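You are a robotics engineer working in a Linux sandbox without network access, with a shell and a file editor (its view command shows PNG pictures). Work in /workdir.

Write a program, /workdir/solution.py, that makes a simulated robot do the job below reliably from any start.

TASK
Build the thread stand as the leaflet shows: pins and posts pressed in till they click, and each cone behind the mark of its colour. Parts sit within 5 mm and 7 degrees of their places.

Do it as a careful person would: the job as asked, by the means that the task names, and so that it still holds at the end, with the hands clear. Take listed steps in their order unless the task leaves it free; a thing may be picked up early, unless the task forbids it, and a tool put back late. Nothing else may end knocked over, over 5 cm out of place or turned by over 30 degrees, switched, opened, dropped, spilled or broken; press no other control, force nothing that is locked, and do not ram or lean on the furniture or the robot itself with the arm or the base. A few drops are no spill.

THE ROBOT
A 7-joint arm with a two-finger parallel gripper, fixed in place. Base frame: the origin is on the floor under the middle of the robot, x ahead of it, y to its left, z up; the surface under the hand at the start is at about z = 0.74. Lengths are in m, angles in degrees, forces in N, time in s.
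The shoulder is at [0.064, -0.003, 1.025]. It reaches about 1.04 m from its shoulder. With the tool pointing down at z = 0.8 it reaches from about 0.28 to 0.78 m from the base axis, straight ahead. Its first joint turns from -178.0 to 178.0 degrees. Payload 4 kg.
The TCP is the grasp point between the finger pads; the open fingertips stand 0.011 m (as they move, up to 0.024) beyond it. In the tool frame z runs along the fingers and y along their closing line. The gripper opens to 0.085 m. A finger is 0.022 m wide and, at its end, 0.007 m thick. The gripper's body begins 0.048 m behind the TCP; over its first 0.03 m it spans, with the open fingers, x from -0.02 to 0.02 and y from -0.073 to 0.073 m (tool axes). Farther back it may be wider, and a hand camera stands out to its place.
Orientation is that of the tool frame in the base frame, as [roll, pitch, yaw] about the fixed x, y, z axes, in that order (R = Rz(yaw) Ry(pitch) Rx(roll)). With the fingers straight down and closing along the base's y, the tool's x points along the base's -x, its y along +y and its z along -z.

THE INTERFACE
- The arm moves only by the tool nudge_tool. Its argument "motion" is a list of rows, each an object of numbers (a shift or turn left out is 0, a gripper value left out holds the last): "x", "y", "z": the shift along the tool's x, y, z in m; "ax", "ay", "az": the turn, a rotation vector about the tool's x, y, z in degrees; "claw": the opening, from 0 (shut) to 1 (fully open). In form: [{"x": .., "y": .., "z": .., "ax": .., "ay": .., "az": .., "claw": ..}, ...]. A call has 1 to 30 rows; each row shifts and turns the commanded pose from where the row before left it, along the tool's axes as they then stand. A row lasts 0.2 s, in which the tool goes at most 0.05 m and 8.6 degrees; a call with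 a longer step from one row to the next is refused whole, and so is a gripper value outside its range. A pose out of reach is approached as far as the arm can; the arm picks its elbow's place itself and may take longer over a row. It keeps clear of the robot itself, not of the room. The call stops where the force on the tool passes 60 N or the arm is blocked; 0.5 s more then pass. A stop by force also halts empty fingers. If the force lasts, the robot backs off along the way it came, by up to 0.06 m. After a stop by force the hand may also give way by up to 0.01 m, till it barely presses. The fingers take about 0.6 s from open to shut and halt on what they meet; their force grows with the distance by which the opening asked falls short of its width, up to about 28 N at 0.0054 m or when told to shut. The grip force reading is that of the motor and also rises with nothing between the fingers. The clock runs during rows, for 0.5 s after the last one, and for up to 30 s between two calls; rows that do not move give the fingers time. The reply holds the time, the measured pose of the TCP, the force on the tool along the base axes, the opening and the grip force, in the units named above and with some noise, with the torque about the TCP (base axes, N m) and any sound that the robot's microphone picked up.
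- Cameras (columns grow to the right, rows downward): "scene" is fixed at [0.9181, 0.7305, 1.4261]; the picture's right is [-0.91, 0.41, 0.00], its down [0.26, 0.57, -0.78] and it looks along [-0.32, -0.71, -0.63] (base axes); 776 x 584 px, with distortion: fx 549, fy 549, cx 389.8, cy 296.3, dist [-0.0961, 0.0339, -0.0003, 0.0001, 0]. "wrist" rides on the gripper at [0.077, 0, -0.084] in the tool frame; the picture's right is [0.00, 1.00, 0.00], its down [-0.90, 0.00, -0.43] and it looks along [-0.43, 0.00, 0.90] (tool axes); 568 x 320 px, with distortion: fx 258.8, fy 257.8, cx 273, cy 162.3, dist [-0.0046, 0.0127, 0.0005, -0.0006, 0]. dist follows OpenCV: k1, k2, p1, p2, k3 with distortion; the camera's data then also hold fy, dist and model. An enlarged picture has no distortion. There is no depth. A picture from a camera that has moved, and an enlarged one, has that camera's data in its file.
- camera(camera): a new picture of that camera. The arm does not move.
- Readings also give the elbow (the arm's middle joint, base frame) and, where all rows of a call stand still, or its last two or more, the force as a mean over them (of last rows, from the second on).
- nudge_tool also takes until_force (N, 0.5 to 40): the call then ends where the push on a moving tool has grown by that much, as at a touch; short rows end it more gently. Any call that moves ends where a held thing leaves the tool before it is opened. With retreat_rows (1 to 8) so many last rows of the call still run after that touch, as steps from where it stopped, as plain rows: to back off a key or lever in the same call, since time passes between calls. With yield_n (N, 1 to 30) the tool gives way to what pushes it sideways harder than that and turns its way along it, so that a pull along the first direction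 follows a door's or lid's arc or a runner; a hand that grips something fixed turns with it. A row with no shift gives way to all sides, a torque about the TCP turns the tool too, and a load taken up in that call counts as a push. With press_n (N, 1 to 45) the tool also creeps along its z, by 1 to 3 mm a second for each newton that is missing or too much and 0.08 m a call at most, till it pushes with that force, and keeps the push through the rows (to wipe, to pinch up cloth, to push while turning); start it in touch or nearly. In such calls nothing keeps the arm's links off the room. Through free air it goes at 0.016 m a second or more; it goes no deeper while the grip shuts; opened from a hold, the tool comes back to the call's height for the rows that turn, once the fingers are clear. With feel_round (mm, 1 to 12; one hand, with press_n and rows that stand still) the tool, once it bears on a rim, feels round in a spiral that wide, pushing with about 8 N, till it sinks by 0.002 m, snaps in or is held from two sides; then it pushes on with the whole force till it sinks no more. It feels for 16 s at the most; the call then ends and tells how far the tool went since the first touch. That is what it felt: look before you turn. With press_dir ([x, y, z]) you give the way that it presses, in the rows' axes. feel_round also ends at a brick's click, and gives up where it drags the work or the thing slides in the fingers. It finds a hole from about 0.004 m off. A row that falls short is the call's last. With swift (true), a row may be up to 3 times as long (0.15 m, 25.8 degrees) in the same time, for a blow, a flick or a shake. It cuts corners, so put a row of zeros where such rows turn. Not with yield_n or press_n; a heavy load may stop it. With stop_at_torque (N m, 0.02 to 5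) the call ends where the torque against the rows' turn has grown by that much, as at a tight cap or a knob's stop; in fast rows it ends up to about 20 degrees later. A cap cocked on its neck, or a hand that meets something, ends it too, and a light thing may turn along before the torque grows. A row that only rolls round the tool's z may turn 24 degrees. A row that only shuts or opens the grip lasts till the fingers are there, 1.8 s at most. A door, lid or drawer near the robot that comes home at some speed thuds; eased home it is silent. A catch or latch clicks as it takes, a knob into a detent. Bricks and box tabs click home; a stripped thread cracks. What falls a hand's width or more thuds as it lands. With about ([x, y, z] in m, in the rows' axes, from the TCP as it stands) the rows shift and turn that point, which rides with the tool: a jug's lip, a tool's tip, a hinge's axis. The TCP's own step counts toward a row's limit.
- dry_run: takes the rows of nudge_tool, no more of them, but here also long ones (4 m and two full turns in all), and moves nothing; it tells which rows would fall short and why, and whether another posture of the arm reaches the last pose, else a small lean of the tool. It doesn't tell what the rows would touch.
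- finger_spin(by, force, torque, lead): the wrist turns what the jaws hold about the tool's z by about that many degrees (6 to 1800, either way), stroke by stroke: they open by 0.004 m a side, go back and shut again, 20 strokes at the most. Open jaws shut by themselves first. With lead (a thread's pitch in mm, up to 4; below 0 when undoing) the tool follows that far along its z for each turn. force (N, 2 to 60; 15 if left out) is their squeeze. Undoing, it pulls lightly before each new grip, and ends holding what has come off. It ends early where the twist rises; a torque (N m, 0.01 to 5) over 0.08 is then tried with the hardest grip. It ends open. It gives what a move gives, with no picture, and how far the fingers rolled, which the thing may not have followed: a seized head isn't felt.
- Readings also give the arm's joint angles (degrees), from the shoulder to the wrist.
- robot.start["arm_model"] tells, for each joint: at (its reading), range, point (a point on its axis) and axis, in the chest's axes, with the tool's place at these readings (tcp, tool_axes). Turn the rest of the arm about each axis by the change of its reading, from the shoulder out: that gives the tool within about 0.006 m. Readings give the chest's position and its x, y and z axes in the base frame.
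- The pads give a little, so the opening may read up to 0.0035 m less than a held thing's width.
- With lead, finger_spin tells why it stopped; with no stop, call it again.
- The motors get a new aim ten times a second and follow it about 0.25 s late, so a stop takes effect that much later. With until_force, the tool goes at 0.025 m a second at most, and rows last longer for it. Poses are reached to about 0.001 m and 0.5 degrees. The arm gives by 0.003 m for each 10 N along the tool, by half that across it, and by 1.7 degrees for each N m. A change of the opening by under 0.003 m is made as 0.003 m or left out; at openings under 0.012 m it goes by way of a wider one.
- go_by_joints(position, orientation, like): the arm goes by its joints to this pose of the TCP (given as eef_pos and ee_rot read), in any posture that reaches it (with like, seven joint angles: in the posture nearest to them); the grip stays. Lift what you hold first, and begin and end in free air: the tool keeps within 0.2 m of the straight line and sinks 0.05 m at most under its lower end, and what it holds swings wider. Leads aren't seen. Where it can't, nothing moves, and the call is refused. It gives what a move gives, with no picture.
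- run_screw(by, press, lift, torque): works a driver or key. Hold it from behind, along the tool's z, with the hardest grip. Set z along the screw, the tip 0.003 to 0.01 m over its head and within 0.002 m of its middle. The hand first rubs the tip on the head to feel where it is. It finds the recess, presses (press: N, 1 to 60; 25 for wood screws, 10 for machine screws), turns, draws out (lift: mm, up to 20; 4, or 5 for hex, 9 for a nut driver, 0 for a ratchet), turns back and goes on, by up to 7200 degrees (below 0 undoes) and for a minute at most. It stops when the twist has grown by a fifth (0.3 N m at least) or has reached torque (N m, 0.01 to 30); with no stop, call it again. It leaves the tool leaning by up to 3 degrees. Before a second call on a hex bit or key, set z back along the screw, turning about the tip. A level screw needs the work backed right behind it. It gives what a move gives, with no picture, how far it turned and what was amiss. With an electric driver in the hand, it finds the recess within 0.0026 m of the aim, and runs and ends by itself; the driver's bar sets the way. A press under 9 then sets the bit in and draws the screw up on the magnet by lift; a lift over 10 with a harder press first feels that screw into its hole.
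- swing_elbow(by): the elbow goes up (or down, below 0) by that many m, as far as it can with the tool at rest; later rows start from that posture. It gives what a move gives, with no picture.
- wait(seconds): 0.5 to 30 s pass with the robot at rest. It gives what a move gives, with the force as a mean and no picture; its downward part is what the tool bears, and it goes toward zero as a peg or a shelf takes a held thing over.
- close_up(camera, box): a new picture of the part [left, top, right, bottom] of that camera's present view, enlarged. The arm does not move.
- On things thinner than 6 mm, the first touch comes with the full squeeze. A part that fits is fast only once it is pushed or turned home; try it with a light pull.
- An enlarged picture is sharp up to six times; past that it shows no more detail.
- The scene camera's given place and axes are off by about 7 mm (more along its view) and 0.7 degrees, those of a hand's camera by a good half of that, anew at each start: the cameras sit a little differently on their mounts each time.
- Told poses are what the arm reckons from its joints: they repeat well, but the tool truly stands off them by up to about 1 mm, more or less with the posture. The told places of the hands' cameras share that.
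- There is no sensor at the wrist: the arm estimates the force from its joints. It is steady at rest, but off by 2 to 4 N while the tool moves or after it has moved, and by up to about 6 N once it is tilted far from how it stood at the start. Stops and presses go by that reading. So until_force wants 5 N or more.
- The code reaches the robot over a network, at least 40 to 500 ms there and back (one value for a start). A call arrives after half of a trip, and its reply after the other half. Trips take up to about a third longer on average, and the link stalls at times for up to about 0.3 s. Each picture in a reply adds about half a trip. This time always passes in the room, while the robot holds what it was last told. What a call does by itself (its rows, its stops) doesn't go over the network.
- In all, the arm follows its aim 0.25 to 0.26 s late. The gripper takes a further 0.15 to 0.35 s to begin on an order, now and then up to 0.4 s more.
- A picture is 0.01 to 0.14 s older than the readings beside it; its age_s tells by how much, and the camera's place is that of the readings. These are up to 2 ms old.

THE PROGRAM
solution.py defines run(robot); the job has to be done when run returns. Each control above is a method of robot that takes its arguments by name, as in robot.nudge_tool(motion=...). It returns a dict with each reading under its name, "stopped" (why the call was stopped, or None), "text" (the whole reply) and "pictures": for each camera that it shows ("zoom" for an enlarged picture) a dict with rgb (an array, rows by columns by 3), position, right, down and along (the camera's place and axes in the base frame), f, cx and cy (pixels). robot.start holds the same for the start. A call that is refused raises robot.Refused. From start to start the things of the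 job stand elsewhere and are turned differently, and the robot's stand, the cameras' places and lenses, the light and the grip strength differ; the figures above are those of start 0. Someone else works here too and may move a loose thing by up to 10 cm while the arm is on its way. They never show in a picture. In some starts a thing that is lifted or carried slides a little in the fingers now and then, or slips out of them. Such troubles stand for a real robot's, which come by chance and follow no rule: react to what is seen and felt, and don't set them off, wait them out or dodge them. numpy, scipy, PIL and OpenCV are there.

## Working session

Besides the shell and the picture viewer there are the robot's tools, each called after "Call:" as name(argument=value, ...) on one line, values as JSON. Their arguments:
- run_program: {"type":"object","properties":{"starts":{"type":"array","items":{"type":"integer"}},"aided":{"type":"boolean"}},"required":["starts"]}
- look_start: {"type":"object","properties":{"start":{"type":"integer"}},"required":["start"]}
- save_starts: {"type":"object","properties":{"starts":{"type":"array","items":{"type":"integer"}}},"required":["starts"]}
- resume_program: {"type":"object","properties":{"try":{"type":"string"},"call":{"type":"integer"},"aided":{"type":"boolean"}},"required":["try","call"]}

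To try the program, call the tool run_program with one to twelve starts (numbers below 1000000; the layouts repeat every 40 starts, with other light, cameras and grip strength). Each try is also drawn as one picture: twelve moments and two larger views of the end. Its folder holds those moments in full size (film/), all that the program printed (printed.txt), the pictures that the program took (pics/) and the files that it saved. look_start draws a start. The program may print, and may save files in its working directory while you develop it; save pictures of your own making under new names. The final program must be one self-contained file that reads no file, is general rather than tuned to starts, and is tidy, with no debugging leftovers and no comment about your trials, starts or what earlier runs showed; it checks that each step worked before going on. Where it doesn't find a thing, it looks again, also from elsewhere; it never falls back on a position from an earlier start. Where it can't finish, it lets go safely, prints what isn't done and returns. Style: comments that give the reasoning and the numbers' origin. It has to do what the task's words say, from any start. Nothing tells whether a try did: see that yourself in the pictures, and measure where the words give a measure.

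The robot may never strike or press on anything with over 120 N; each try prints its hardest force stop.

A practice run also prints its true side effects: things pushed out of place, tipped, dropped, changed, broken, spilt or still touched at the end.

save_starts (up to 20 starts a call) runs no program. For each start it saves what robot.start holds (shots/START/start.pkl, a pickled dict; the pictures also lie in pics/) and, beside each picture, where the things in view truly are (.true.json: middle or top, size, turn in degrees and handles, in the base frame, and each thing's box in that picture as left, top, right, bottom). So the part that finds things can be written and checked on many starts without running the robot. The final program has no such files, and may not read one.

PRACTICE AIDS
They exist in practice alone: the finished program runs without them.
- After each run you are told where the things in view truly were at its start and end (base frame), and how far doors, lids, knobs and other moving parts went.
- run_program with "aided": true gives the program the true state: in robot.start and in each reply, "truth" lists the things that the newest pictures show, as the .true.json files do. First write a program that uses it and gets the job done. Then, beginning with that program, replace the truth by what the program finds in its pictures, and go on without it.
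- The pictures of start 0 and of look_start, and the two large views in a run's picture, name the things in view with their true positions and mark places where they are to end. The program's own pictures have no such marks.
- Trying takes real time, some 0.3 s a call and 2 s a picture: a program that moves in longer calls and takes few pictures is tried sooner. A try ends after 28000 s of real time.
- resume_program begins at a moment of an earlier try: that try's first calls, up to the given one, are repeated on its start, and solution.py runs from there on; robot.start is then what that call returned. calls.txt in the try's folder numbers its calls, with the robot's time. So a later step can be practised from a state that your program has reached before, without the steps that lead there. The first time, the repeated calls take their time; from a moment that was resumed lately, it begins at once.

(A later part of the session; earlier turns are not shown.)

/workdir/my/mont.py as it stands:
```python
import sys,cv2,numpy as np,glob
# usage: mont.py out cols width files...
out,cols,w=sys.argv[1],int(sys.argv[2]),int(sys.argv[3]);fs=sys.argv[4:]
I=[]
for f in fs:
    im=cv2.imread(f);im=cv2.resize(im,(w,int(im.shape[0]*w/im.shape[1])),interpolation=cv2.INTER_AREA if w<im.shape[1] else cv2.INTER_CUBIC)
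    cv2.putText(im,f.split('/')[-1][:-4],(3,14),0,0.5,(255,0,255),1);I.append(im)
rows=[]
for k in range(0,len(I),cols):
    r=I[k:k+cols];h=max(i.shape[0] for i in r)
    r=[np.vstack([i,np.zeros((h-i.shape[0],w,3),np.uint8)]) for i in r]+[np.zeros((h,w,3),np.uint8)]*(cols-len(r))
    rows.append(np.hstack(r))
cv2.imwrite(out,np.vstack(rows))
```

```bash
cd /workdir; sed -n '28,400p' runs/016_start3/log.txt | cut -c1-150 | sed 's/stopped in row \([0-9]*\): the force on the tool changed by as much a/touch/' | head -150
```

```text
   74 c44 fetch pin yaw 15 w 0.0076 cpu 0.3
   78 c48  f24 check_base base q 0.81 [ 0.6887 -0.0111  0.74  ] d [ 0.5 -0.4  0. ] lean 0.0 err [ 0.7 -1.1  0. ] tilt 0
   78 c49  f25 sight hole q 0.59 [0.6848 0.0667 0.762 ] d [-0.4 -0.2  0. ] lean 0.0 
   78 c50  f26 measure_held pin q 0.38 [0.6649 0.0666 0.79  ] d [ 0.1 -0.6 -6.8] lean 0.9 err [-1.2 -0.4 -7.5] tilt 0
   86 c56    . touch  [0.6856, 0.067, 0.854] F [0.5, -0.3, 0.8] w 0.0076
   91 c61    .  ['heard: snap'] [0.6865, 0.0673, 0.8487] F [0.4, -1.9, 9.4] w 0.0076
   92 c62 insert 0.078 yaw -0 err [-0.2  0.2 -0.6] tilt 1 cpu 0.1
   96 c66  f27 is_seated pin q 0.88 [0.6859 0.0666 0.7457] d [ 0.7 -0.3 -2.3] lean 0.0 err [-0.1 -1.4 -2.8] tilt 1
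   96 c66 install pin 0.078  cpu 0.6
   99 c68  f28 measure_loose socket q 0.73 [0.7509 0.1859 0.748 ] d [ 1.3 -0.7  0. ] lean 0.0 
   99 c68  f29 measure_rod pin q 0.85 [0.7509 0.1858 0.748 ] d [-0.3 -0.1 -0. ] lean 0.1 err [ 0.7 -1.2  0.5] tilt 0
  107 c72 fetch pin yaw 15 w 0.0076 cpu 0.3
  113 c76  f30 check_base base q 0.76 [ 0.6886 -0.011   0.74  ] d [-0.1  0.1  0. ] lean 0.0 err [ 0.6 -1.   0. ] tilt 0
  113 c77  f31 sight hole q 0.81 [ 0.6843 -0.0112  0.762 ] d [-0.3 -0.2  0. ] lean 0.0 
  113 c78  f32 measure_held pin q 0.43 [ 0.6651 -0.011   0.7901] d [ 0.  -0.7 -6.3] lean 0.7 err [-0.1 -0.1 -6.4] tilt 0
  121 c84    . touch  [0.6848, -0.0105, 0.8532] F [1.0, 1.0, 0.4] w 0.0076
  126 c89    .  ['heard: snap'] [0.6853, -0.0105, 0.848] F [1.5, 0.6, 9.2] w 0.0076
  127 c90 insert 0.0 yaw 0 err [ 0.4  0.3 -0.1] tilt 0 cpu 0.2
  132 c94  f33 is_seated pin q 0.79 [ 0.6842 -0.0119  0.7501] d [-0.4 -0.9  2.1] lean 0.0 err [ 0.2 -0.9  1.6] tilt 0
  132 c94 install pin 0.0  cpu 0.6
  135 c97  f34 measure_loose socket q 0.76 [0.5702 0.1859 0.748 ] d [-0.1 -0.7  0. ] lean 0.0 
  135 c97  f35 measure_rod pin q 0.86 [0.5703 0.1858 0.748 ] d [-0.2 -0.1 -0. ] lean 0.1 err [ 0.2 -1.2  0.5] tilt 0
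  144 c101 fetch pin yaw 15 w 0.0076 cpu 0.2
  149 c105  f36 check_base base q 0.75 [ 0.6888 -0.0109  0.74  ] d [0.2 0.1 0. ] lean 0.0 err [ 0.8 -0.9  0. ] tilt 0
  149 c106  f37 sight hole q 0.66 [ 0.6841 -0.0891  0.762 ] d [-0.3 -0.2  0. ] lean 0.0 
  149 c107  f38 measure_held pin q 0.55 [ 0.6651 -0.0894  0.7895] d [ 0.1 -0.6 -6.3] lean 0.6 err [-0.3 -0.3 -7. ] tilt 0
  153 c110    . touch  [0.6847, -0.0885, 0.8522] F [0.3, 0.2, -0.6] w 0.0076
  158 c114    .  ['heard: snap'] [0.685, -0.0885, 0.8488] F [0.0, 0.4, 7.9] w 0.0076
  159 c115 insert -0.078 yaw -0 err [ 0.2 -1.  -6.2] tilt 0 cpu 0.2
  163 c119  f39 is_seated pin q 0.85 [ 0.6844 -0.0893  0.7487] d [ 0.  -0.5  0.7] lean 0.0 err [ 0.4 -1.3  0.2] tilt 0
  163 c119 install pin -0.078  cpu 0.5
  167 c122  f40 measure_loose saucer q 1.00 [ 0.7495 -0.2263  0.7482] d [-0.5  0.7  0.2] lean 0.0 err [-0.5 -1.3  0.7] tilt 0
  175 c126 fetch saucer yaw -15 w 0.0520 cpu 0.2
  181 c130  f41 check_base base q 0.72 [ 0.6883 -0.0108  0.74  ] d [-0.5  0.2  0. ] lean 0.0 err [ 0.3 -0.8  0. ] tilt 0
  181 c131  f42 sight pin q 0.88 [0.6849 0.0671 0.748 ] d [ 0.7 -0.5 -0. ] lean 0.3 err [ 0.2 -1.1 -0.5] tilt 0
  181 c132  f43 measure_held saucer q 0.55 [0.6444 0.0663 0.905 ] d [ 0.5 -0.3 -1.9] lean 0.2 err [-0.6 -0.7 -2.5] tilt 1
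  194 c138    . stopped in row 27: the force on the tool changed by as much   [0.6791, 0.0668, 0.7869] F [0.1, -0.1, 1.4] w 0.052
  194 c138 insert 0.078 yaw -0 err [ 0.1 -0.5 -2.1] tilt 0 cpu 0.2
  198 c142  f44 is_seated saucer q 0.85 [0.6854 0.0662 0.7619] d [ 0.6 -1.  -0.1] lean 0.0 err [ 0.4 -0.8  0.4] tilt 0
  198 c142 install saucer 0.078  cpu 0.6
  203 c145  f45 measure_loose saucer q 0.98 [ 0.6593 -0.226   0.7484] d [-0.7  1.   0.4] lean 0.0 err [-0.7 -1.   0.9] tilt 0
  212 c149 fetch saucer yaw -15 w 0.0520 cpu 0.2
  216 c152  f46 check_base base q 0.73 [ 0.6885 -0.0103  0.74  ] d [0.2 0.4 0. ] lean 0.0 err [ 0.5 -0.3  0. ] tilt 0
  216 c153  f47 sight pin q 0.86 [ 0.6844 -0.0108  0.748 ] d [-0.5 -1.1 -0. ] lean 0.3 err [ 0.2 -0.1 -0.5] tilt 0
  216 c154  f48 measure_held saucer q 0.96 [ 0.6438 -0.0117  0.9078] d [ 0.4 -0.3 -0.4] lean 0.4 err [-0.2 -0.7  0.3] tilt 0
  228 c160    . stopped in row 27: the force on the tool changed by as much   [0.6787, -0.011, 0.7859] F [0.2, -1.4, 2.2] w 0.052
  228 c160 insert 0.0 yaw 0 err [ 0.  -0.4 -0.5] tilt 0 cpu 0.2
  233 c164  f49 is_seated saucer q 0.89 [ 0.6849 -0.0123  0.7619] d [ 0.5 -2.  -0.1] lean 0.0 err [-0.1 -1.3  0.4] tilt 0
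  233 c164 install saucer 0.0  cpu 0.6
  237 c166  f50 measure_loose saucer q 0.90 [ 0.5694 -0.2257  0.7481] d [-0.7  1.3  0.1] lean 0.0 err [-0.6 -0.7  0.6] tilt 0
  245 c170 fetch saucer yaw -30 w 0.0540 cpu 0.2
  248 c172  f51 check_base base q 0.65 [ 0.6879 -0.0101  0.74  ] d [-0.6  0.2  0. ] lean 0.0 err [-0.1 -0.1  0. ] tilt 0
  248 c173  f52 sight pin q 0.82 [ 0.684  -0.0886  0.748 ] d [ 0.9 -0.9 -0. ] lean 0.3 err [ 0.3 -0.8 -0.5] tilt 0
  248 c174  f53 measure_held saucer q 0.94 [ 0.6438 -0.0892  0.9089] d [-0.5 -0.5  0.4] lean 0.3 err [-0.2 -0.3  0.4] tilt 0
  260 c180    . stopped in row 27: the force on the tool changed by as much   [0.6795, -0.0883, 0.7863] F [-0.4, -1.8, 1.6] w 0.054
  260 c180 insert -0.078 yaw -0 err [-0.7 -0.8 -0. ] tilt 0 cpu 0.1
  265 c184  f54 is_seated saucer q 0.88 [ 0.6849 -0.0895  0.7619] d [ 1.2 -1.3 -0.1] lean 0.0 err [-0.1 -0.5  0.4] tilt 0
  265 c184 install saucer -0.078  cpu 0.5
  269 c186  f55 measure_loose holder q 0.97 [0.57   0.2456 0.7485] d [-1.1 -0.   0.5] lean 0.0 err [ 0.  -1.4  0.5] tilt 0
  277 c190 fetch holder yaw 30 w 0.0348 cpu 0.3
  281 c193  f56 check_base base q 0.63 [ 0.6881 -0.0106  0.74  ] d [ 0.2 -0.5  0. ] lean 0.0 err [ 0.1 -0.6  0. ] tilt 0
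  281 c194  f57 sight pin q 0.83 [0.6849 0.067  0.748 ] d [ 1.6 -2.1 -0. ] lean 0.9 err [-0.5 -0.8 -0.5] tilt 1
  281 c195  f58 measure_held holder q 0.97 [0.6527 0.0672 0.9083] d [ 0.4 -0.4 -0.5] lean 0.2 err [-0.3 -0.9  0.3] tilt 0
  292 c201    . stopped in row 26: the force on the tool changed by as much   [0.6801, 0.0662, 0.8038] F [-0.5, 0.7, 2.3] w 0.0348
  292 c201 insert 0.078 yaw 0 err [-0.4 -0.2 -0.1] tilt 0 cpu 0.2
  297 c205  f59 is_seated holder q 0.82 [0.6852 0.0656 0.7733] d [ 0.7 -1.9  0.3] lean 0.0 err [-0.8 -0.4  0.3] tilt 0
  297 c205 install holder 0.078  cpu 0.6
  301 c208  f60 measure_loose holder q 0.96 [0.6598 0.2457 0.7487] d [ 0.3 -1.4  0.7] lean 0.0 err [-0.2 -1.3  0.7] tilt 0
  309 c212 fetch holder yaw 30 w 0.0348 cpu 0.2
  314 c215  f61 check_base base q 0.64 [ 0.6882 -0.0107  0.74  ] d [ 0.1 -0.1  0. ] lean 0.0 err [ 0.2 -0.7  0. ] tilt 0
  314 c216  f62 sight pin q 0.87 [ 0.6843 -0.0111  0.748 ] d [ 0.5 -1.7 -0. ] lean 0.7 err [-0.5 -0.8 -0.5] tilt 1
  314 c217  f63 measure_held holder q 0.97 [ 0.653  -0.0117  0.9064] d [ 0.4 -0.7 -0.7] lean 0.3 err [ 0.  -0.7  0.4] tilt 0
  326 c223    . stopped in row 26: the force on the tool changed by as much   [0.6788, -0.0116, 0.8028] F [0.9, -0.2, 2.7] w 0.0348
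  326 c223 insert 0.0 yaw -0 err [ 0.2 -0.3 -0.2] tilt 0 cpu 0.2
  330 c227  f64 is_seated holder q 0.76 [ 0.6844 -0.0127  0.7732] d [ 0.2 -1.9  0.2] lean 0.0 err [ 0.4 -0.7  0.2] tilt 0
  330 c227 install holder 0.0  cpu 0.5
  335 c230  f65 measure_loose holder q 0.94 [0.7508 0.2457 0.749 ] d [ 2.7 -1.4  1. ] lean 0.0 err [ 0.8 -0.3  1. ] tilt 0
  343 c234 fetch holder yaw 30 w 0.0348 cpu 0.2
  348 c237  f66 check_base base q 0.60 [ 0.6885 -0.0108  0.74  ] d [ 0.3 -0.1  0. ] lean 0.0 err [ 0.5 -0.8  0. ] tilt 0
  348 c238  f67 sight pin q 0.84 [ 0.6848 -0.0892  0.748 ] d [ 2.6 -1.7 -0. ] lean 1.1 err [ 0.8 -0.9 -0.5] tilt 1
  348 c239  f68 measure_held holder q 0.97 [ 0.6524 -0.0893  0.9079] d [ 0.3 -0.8 -0.6] lean 0.2 err [ 0.4 -1.3 -0.1] tilt 0
  360 c245    . stopped in row 26: the force on the tool changed by as much   [0.6813, -0.0891, 0.8046] F [-0.2, 0.5, 2.1] w 0.0348
  360 c245 insert -0.078 yaw -0 err [-0.3 -0.8  0.5] tilt 1 cpu 0.2
  365 c249  f69 is_seated holder q 0.74 [ 0.6849 -0.0896  0.7727] d [ 0.7 -0.8 -0.3] lean 0.0 err [-0.1 -0.6 -0.3] tilt 0
  365 c249 install holder -0.078  cpu 0.5
  369 c251  f70 measure_loose red cone q 0.98 [0.6606 0.3256 0.7481] d [-1.1 -0.3  0.1] lean 0.0 err [ 0.6 -1.4  0.1] tilt 0
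  378 c255 fetch red cone yaw 30 w 0.0428 cpu 0.3
  384 c258  f71 check_base base q 0.64 [ 0.6884 -0.011   0.74  ] d [-0.1 -0.2  0. ] lean 0.0 err [ 0.4 -1.   0. ] tilt 0
  384 c259  f72 sight pin q 0.87 [ 0.6848 -0.0897  0.748 ] d [ 3.  -2.7 -0. ] lean 1.4 err [-0.1 -1.7 -0.5] tilt 2
  384 c260  f73 measure_held red cone q 0.77 [ 0.6426 -0.0899  0.9091] d [ 0.1 -0.8  0.5] lean 0.3 err [-0.1 -1.9  0.1] tilt 1
  396 c266    . stopped in row 26: the force on the tool changed by as much   [0.6843, -0.0907, 0.8659] F [-0.2, -0.6, 1.5] w 0.0428
  396 c266 insert -0.078 yaw -1 err [ 1.2 -1.4  0.7] tilt 3 cpu 0.3
  400 c270  f74 is_seated red cone q 0.97 [ 0.6849 -0.0905  0.7731] d [ 0.8 -1.5  0.1] lean 0.0 err [-0.1 -1.5  0.1] tilt 0
  400 c270 install red cone -0.078  cpu 0.7
  404 c272  f75 measure_loose yellow cone q 0.94 [0.5701 0.3255 0.748 ] d [-1.5 -0.4  0. ] lean 0.1 err [ 0.2 -1.4  0. ] tilt 0
  412 c276 fetch yellow cone yaw 30 w 0.0428 cpu 0.3
  416 c278  f76 check_base base q 0.67 [ 0.6885 -0.0109  0.74  ] d [0.1 0.1 0. ] lean 0.0 err [ 0.5 -0.9  0. ] tilt 0
  416 c279  f77 sight pin q 0.42 [ 0.6841 -0.0114  0.748 ] d [-1.5 -2.  -0. ] lean 0.9 err [-0.5 -0.1 -0.5] tilt 2
  416 c280  f78 measure_held yellow cone q 0.99 [ 0.6448 -0.0058  0.9076] d [-0.3 -0.6  0.1] lean 0.1 err [-0.3 -0.7  0.6] tilt 0
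  428 c286    . stopped in row 26: the force on the tool changed by as much   [0.6804, -0.0108, 0.8641] F [0.2, 0.5, 2.5] w 0.0428
  428 c286 insert 0.0 yaw -10 err [-0.8 -1.  -0. ] tilt 0 cpu 0.1
  432 c290  f79 is_seated yellow cone q 0.99 [ 0.6846 -0.0122  0.7732] d [ 0.1 -1.3  0.2] lean 0.0 err [-0.4 -1.2  0.2] tilt 0
  432 c290 install yellow cone 0.0  cpu 0.6
  436 c292  f80 measure_loose blue cone q 0.98 [0.7504 0.3254 0.7482] d [ 0.3 -0.5  0.2] lean 0.0 err [ 0.4 -0.6  0.2] tilt 0
  445 c296 fetch blue cone yaw 30 w 0.0424 cpu 0.2
  448 c298  f81 check_base base q 0.67 [ 0.6885 -0.0107  0.74  ] d [0.  0.2 0. ] lean 0.0 err [ 0.5 -0.7  0. ] tilt 0
  448 c299  f82 sight pin q 0.90 [0.6852 0.0666 0.748 ] d [ 1.2 -2.9 -0. ] lean 1.1 err [-0.4 -1.5 -0.5] tilt 1
  448 c300  f83 measure_held blue cone q 0.99 [0.6468 0.0729 0.9077] d [ 0.3 -0.6 -0.3] lean 0.3 err [-0.5 -1.3  0.7] tilt 0
  457 c303    . stopped in row 26: the force on the tool changed by as much   [0.6838, 0.0661, 0.8664] F [1.8, 0.1, 0.8] w 0.0424
  457 c303 insert 0.078 yaw -10 err [-0.  -0.9 -0.5] tilt 1 cpu 0.1
  461 c307  f84 is_seated blue cone q 0.96 [0.6854 0.0658 0.7731] d [ 0.5 -1.5  0.1] lean 0.0 err [ 0.4 -1.2  0.1] tilt 0
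  461 c307 install blue cone 0.078  cpu 0.5
  468 c311  f85 measure_loose socket q 0.52 [ 0.5904 -0.3071  0.748 ] d [ 0.9 -0.2  0. ] lean 0.0 
  468 c311  f86 measure_rod post q 0.85 [ 0.5904 -0.3071  0.748 ] d [-1.   0.8 -0. ] lean 0.3 err [-0.1 -1.7  0.5] tilt 0
  476 c315 fetch post yaw -30 w 0.0100 cpu 0.4
  484 c319  f87 check_base base q 0.59 [ 0.6889 -0.0105  0.74  ] d [0.5 0.2 0. ] lean 0.0 err [ 0.9 -0.5  0. ] tilt 0
  484 c320  f88 sight hole q 0.84 [0.685  0.1238 0.762 ] d [-0.6 -0.7  0. ] lean 0.0 
  484 c321  f89 measure_held post q 0.51 [0.6645 0.1226 0.7895] d [ 0.3 -0.6 -7.2] lean 0.5 err [-0.4 -1.1 -8. ] tilt 0
  495 c330    .  ['heard: snap'] [0.6854, 0.1247, 0.951] F [1.5, -1.8, 11.0] w 0.01
  496 c331 insert 0.135 yaw 0 err [ 1.  -0.9 -7.5] tilt 0 cpu 0.2
  500 c335  f90 is_seated post q 0.89 [0.6852 0.1237 0.7492] d [-0.4 -0.8  1.2] lean 0.0 err [ 0.2 -1.3  0.7] tilt 0
  500 c335 install post 0.135  cpu 0.8
  506 c338  f91 measure_loose socket q 0.88 [ 0.6898 -0.3067  0.748 ] d [0.5 0.3 0. ] lean 0.0 
  506 c338  f92 measure_rod post q 0.84 [ 0.6898 -0.3067  0.748 ] d [-0.3  0.2 -0. ] lean 0.1 err [-0.4 -1.6  0.5] tilt 0
  514 c342 fetch post yaw -30 w 0.0100 cpu 0.2
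  518 c346  f93 check_base base q 0.59 [ 0.6887 -0.0113  0.74  ] d [-0.2 -0.8  0. ] lean 0.0 err [ 0.7 -1.3  0. ] tilt 0
  518 c347  f94 sight hole q 0.59 [ 0.6837 -0.1465  0.762 ] d [-0.2 -0.2  0. ] lean 0.0 
  518 c348  f95 measure_held post q 0.47 [ 0.6638 -0.1458  0.7926] d [ 0.3 -0.  -4.1] lean 0.2 err [ 0.3 -0.6 -3.9] tilt 0
  526 c354    . touch  [0.6829, -0.1464, 0.9514] F [1.8, -0.3, 2.2] w 0.01
  532 c359    .  ['heard: snap'] [0.6829, -0.1457, 0.9504] F [-0.9, 1.1, 15.4] w 0.01
  533 c360 insert -0.135 yaw -0 err [ 0.4 -1.  -4.4] tilt 0 cpu 0.1
  537 c364  f96 is_seated post q 0.84 [ 0.6838 -0.1468  0.7488] d [-0.1 -0.5  0.8] lean 0.0 err [-0.2 -1.8  0.3] tilt 0
  537 c364 install post -0.135  cpu 0.5
  542 c367  f97 measure_loose guide q 0.97 [ 0.6597 -0.3663  0.7562] d [-0.   0.3  0.2] lean 0.0 err [-0.3 -1.3  0.2] tilt 0
  549 c371 fetch guide yaw -0 w 0.0221 cpu 0.1
  557 c374  f98 check_base base q 0.29 [ 0.689  -0.0112  0.74  ] d [0.2 0.1 0. ] lean 0.0 err [ 1.  -1.2  0. ] tilt 0
  573 c380  f99 find_bar base q 0.24 [ 0.7745 -0.2854  0.74  ] d [ 2.5 -4.2  0. ] lean 0.0 err [  86.5 -275.4    0. ] tilt 0
  578 c382  f100 find_bar base q 0.55 [ 0.6883 -0.0162  0.74  ] d [-0.5  2.9  0. ] lean 0.0 err [ 0.3 -6.2  0. ] tilt 0
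  578 c382  f101 find_base base q 0.55 [ 0.6883 -0.016   0.74  ] d [-0.   0.2  0. ] lean 0.0 err [ 0.3 -6.   0. ] tilt 0
  585 c384  f102 check_base base q 0.30 [ 0.6889 -0.0143  0.74  ] d [0.5 1.7 0. ] lean 0.0 err [ 0.9 -4.3  0. ] tilt 0
  601 c390  f103 find_bar base q 0.18 [ 0.7121 -0.2747  0.74  ] d [0.6 4.3 0. ] lean 0.0 err [  24.1 -264.7    0. ] tilt 0
  607 c392  f104 find_bar base q 0.49 [ 0.6885 -0.0163  0.74  ] d [0.6 1.5 0. ] lean 0.0 err [ 0.5 -6.3  0. ] tilt 0
  607 c392  f105 find_base base q 0.49 [ 0.6885 -0.0161  0.74  ] d [0.  0.1 0. ] lean 0.0 err [ 0.5 -6.1  0. ] tilt 0
  607 c393  f106 sight post q 0.68 [0.686  0.1197 0.748 ] d [-0.   4.7 -0. ] lean 1.0 err [ 0.7 -3.4 -0.5] tilt 0
  613 c395  f107 check_base base q 0.15 [ 0.689  -0.0151  0.74  ] d [0.5 1.  0. ] lean 0.0 err [ 1.  -5.1  0. ] tilt 0
  629 c401  f108 find_bar base q 0.22 [ 0.7173 -0.2853  0.74  ] d [-0.  -3.5  0. ] lean 0.0 err [  29.3 -275.3    0. ] tilt 0
  635 c403  f109 find_bar base q 0.50 [ 0.6884 -0.0162  0.74  ] d [0.4 3.  0. ] lean 0.0 err [ 0.4 -6.2  0. ] tilt 0
  635 c403  f110 find_base base q 0.48 [ 0.6884 -0.0162  0.74  ] d [ 0. -0.  0.] lean 0.0 err [ 0.4 -6.2  0. ] tilt 0
  641 c405  f111 check_base base q 0.15 [ 0.6886 -0.0147  0.74  ] d [0.3 1.6 0. ] lean 0.0 err [ 0.6 -4.7  0. ] tilt 0
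  658 c411  f112 find_bar base q 0.21 [ 0.7305 -0.285   0.74  ] d [-2.8 -3.7  0. ] lean 0.0 err [  42.5 -275.     0. ] tilt 0
```

View /workdir/runs/016_start3/film.png

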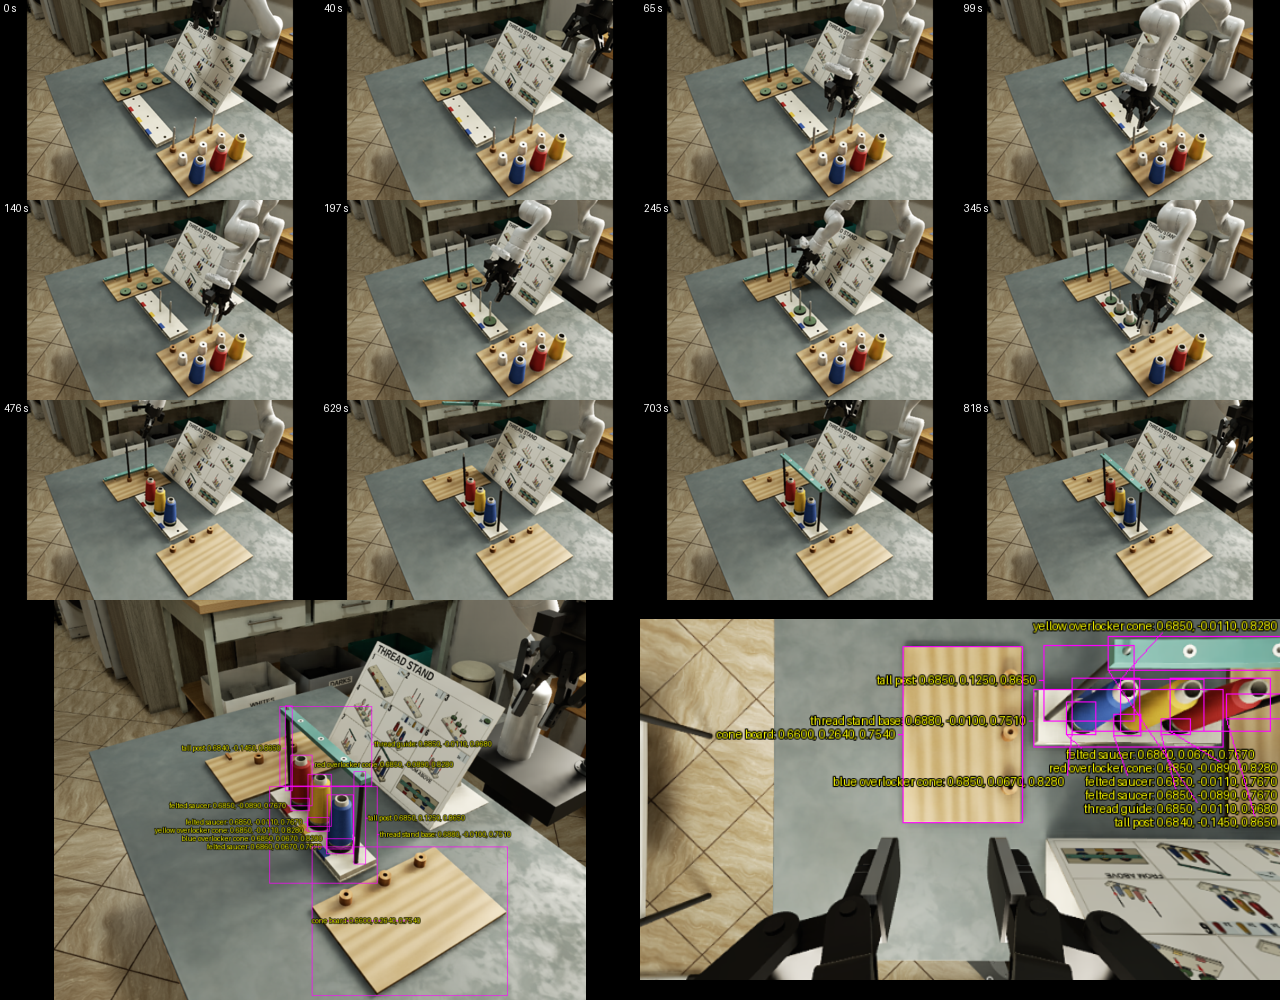

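```bash
cd /workdir; grep -n "f11[3-9]\|f12[0-4]\|!!\|insert 0.0 yaw -9\|touch" runs/016_start3/log.txt | tail -22 | cut -c1-170;  cd runs/016_start3/f; N=$(grep "is_seated guide" ../log.txt | sed 's/.* f\([0-9]*\) is_seated.*/\1/'); H=$(grep "measure_held guide" ../log.txt | sed 's/.* f\([0-9]*\) measure_held.*/\1/'); python /workdir/my/mont.py /workdir/my/a.png 2 700 26.jpg 89.jpg 98.jpg 106.jpg $H.jpg $N.jpg 43.jpg 77.jpg
```

```text
178:  664 c413  f113 find_bar base q 0.53 [ 0.6882 -0.0169  0.74  ] d [0.5 2.3 0. ] lean 0.0 err [ 0.2 -6.9  0. ] tilt 0
179:  664 c413  f114 find_base base q 0.53 [ 0.6882 -0.0168  0.74  ] d [0.  0.2 0. ] lean 0.0 err [ 0.2 -6.8  0. ] tilt 0
180:  664 c414  f115 sight post q 0.82 [ 0.6838 -0.1513  0.748 ] d [ 0.2  4.9 -0. ] lean 1.1 err [-0.3 -4.1 -0.5] tilt 0
181:  664 c415  f116 measure_held guide q 0.36 [0.637  0.1799 1.1261] d [ 0.4 -0.6  5.7] lean 10.3 err [ 1.1 -0.1  6.1] tilt 10
183:  674 c418 insert 0.0 yaw -90 err [-0.3 -0.7  0.3] tilt 0 cpu 22.4
184:  681 c422  f117 is_seated guide q 0.78 [ 0.6846 -0.0124  0.963 ] d [0.4 4.4 0. ] lean 0.0 err [-0.4 -1.4  0. ] tilt 0
185:  685 c426  f118 find_bar guide q 0.36 [0.7325 0.0961 0.756 ] d [-13.7   9.    0. ] lean 0.0 err [  47.5  107.1 -207. ] tilt 0
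189:  702 c432  f119 find_bar guide q 0.34 [0.7324 0.0799 0.756 ] d [-13.3  -8.    0. ] lean 0.0 err [  47.4   90.9 -207. ] tilt 0
191:  707 c434  f120 find_bar guide q 0.25 [ 0.679  -0.0487  0.756 ] d [-12.5   5.4   0. ] lean 0.0 err [  -6.   -37.7 -207. ] tilt 0
193:  712 c436  f121 find_bar guide q 0.26 [ 0.6778 -0.0043  0.756 ] d [-11.7  -4.3   0. ] lean 0.0 err [  -7.2    6.7 -207. ] tilt 0
197:  730 c441 !! fetch none was found [ 0.4798 -0.4202  1.1398]
201:  750 c451  f122 find_bar guide q 0.27 [ 0.732  -0.1282  0.756 ] d [-13.2  -0.9   0. ] lean 0.0 err [  47.  -117.2 -207. ] tilt 0
203:  754 c453  f123 find_bar guide q 0.27 [ 0.6779 -0.05    0.756 ] d [-12.8   4.2   0. ] lean 0.0 err [  -7.1  -39.  -207. ] tilt 0
205:  760 c455  f124 find_bar guide q 0.25 [ 0.6781 -0.0038  0.756 ] d [-11.6  -2.1   0. ] lean 0.0 err [  -6.9    7.2 -207. ] tilt 0
209:  777 c460 !! fetch none was found [ 0.4802 -0.42    1.1404]
219:  814 c475 !! survey the arm did not get there: it fell short [0.5102 0.2938 1.1409]
220:  818 c478 !! survey the arm did not get there: it fell short [0.5111 0.29   1.1312]
```

View /workdir/my/a.png

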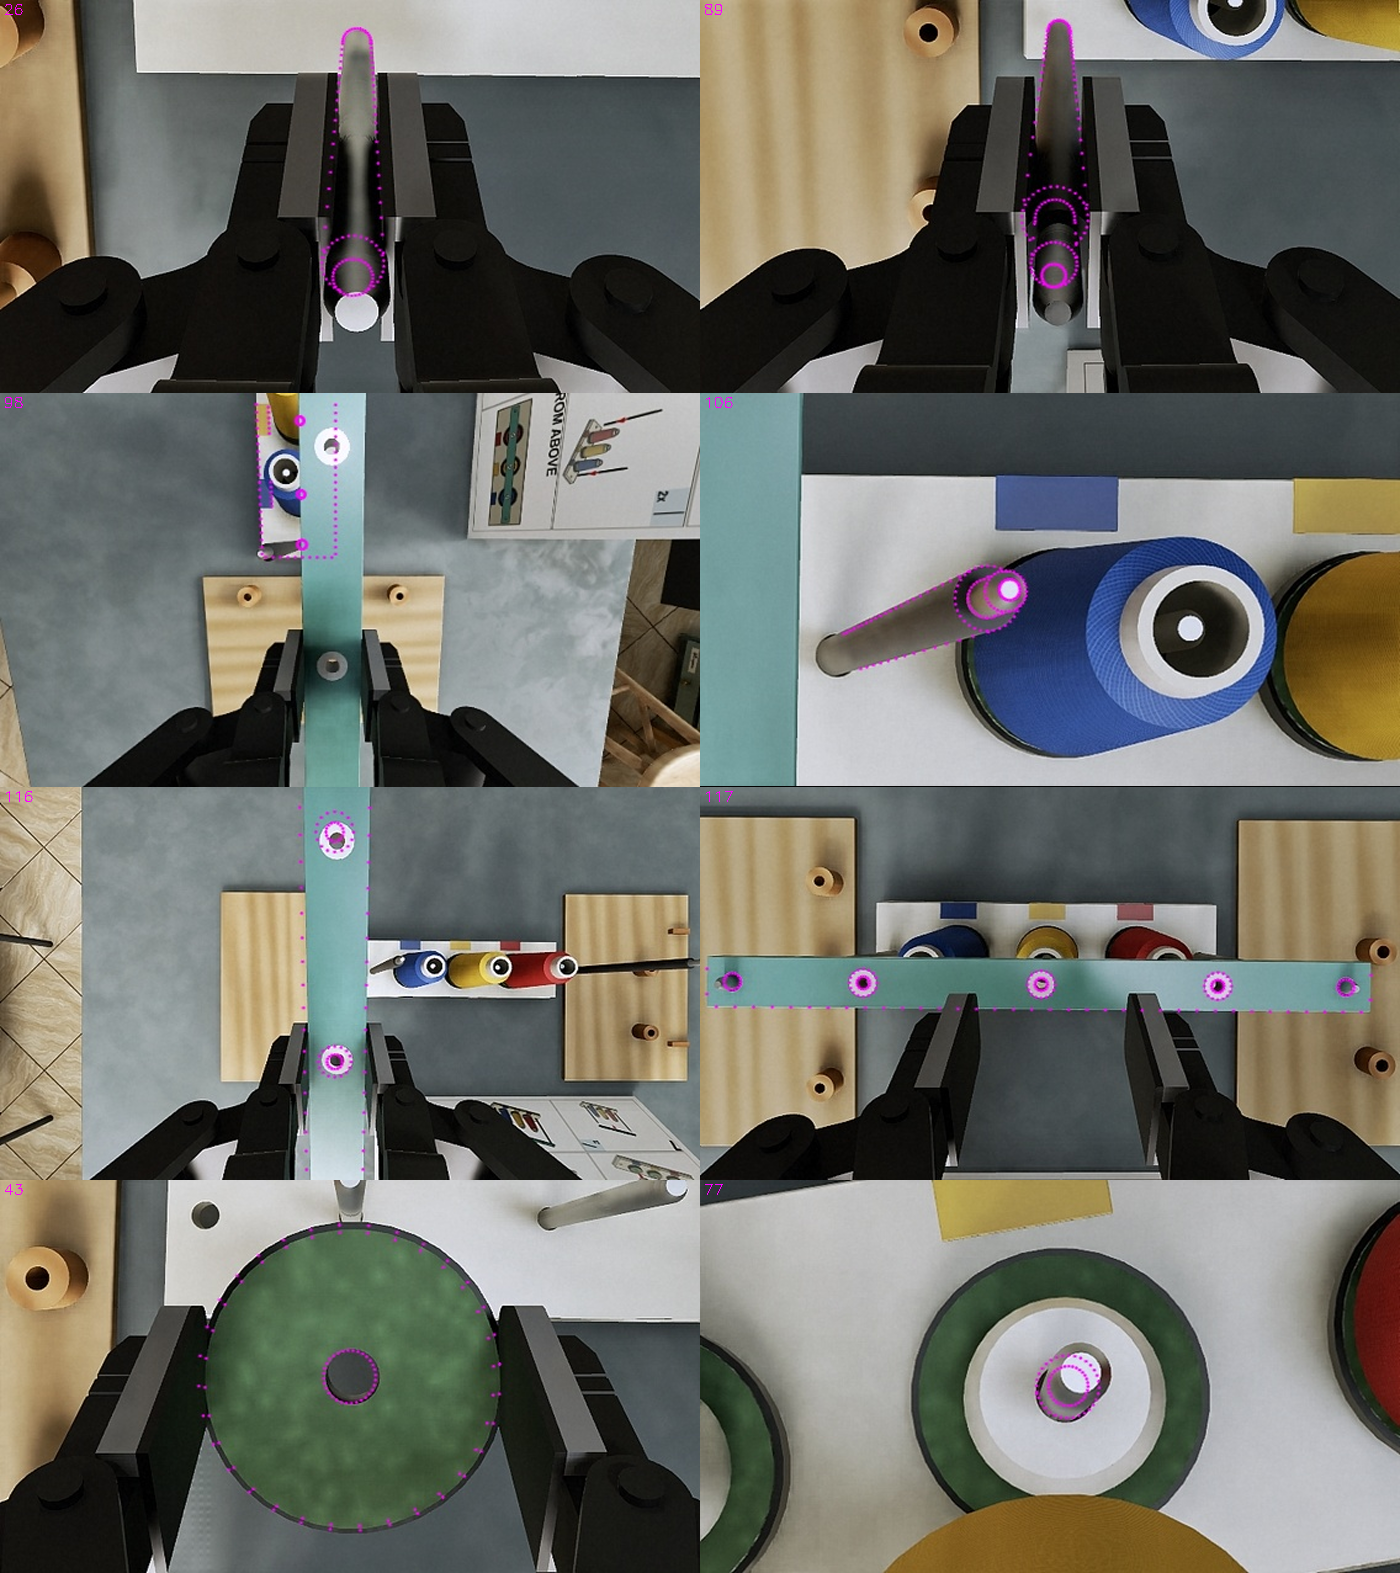

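```bash
cd /workdir/runs/016_start3; ls; sed -n '1,3p;468,480p' calls.txt | cut -c1-300
```

```text
calls.txt
f
film
film.png
log.txt
pics
printed.txt
solution.py
1 0.1 s camera
2 1.8 s nudge_tool
3 10.1 s go_by_joints
468 793.8 s close_up
469 798.6 s nudge_tool
470 798.7 s close_up
471 802.7 s nudge_tool
472 802.8 s close_up
473 808.0 s nudge_tool
474 808.1 s close_up
475 814.2 s nudge_tool
476 815.7 s nudge_tool
477 816.7 s nudge_tool
478 817.7 s nudge_tool
```

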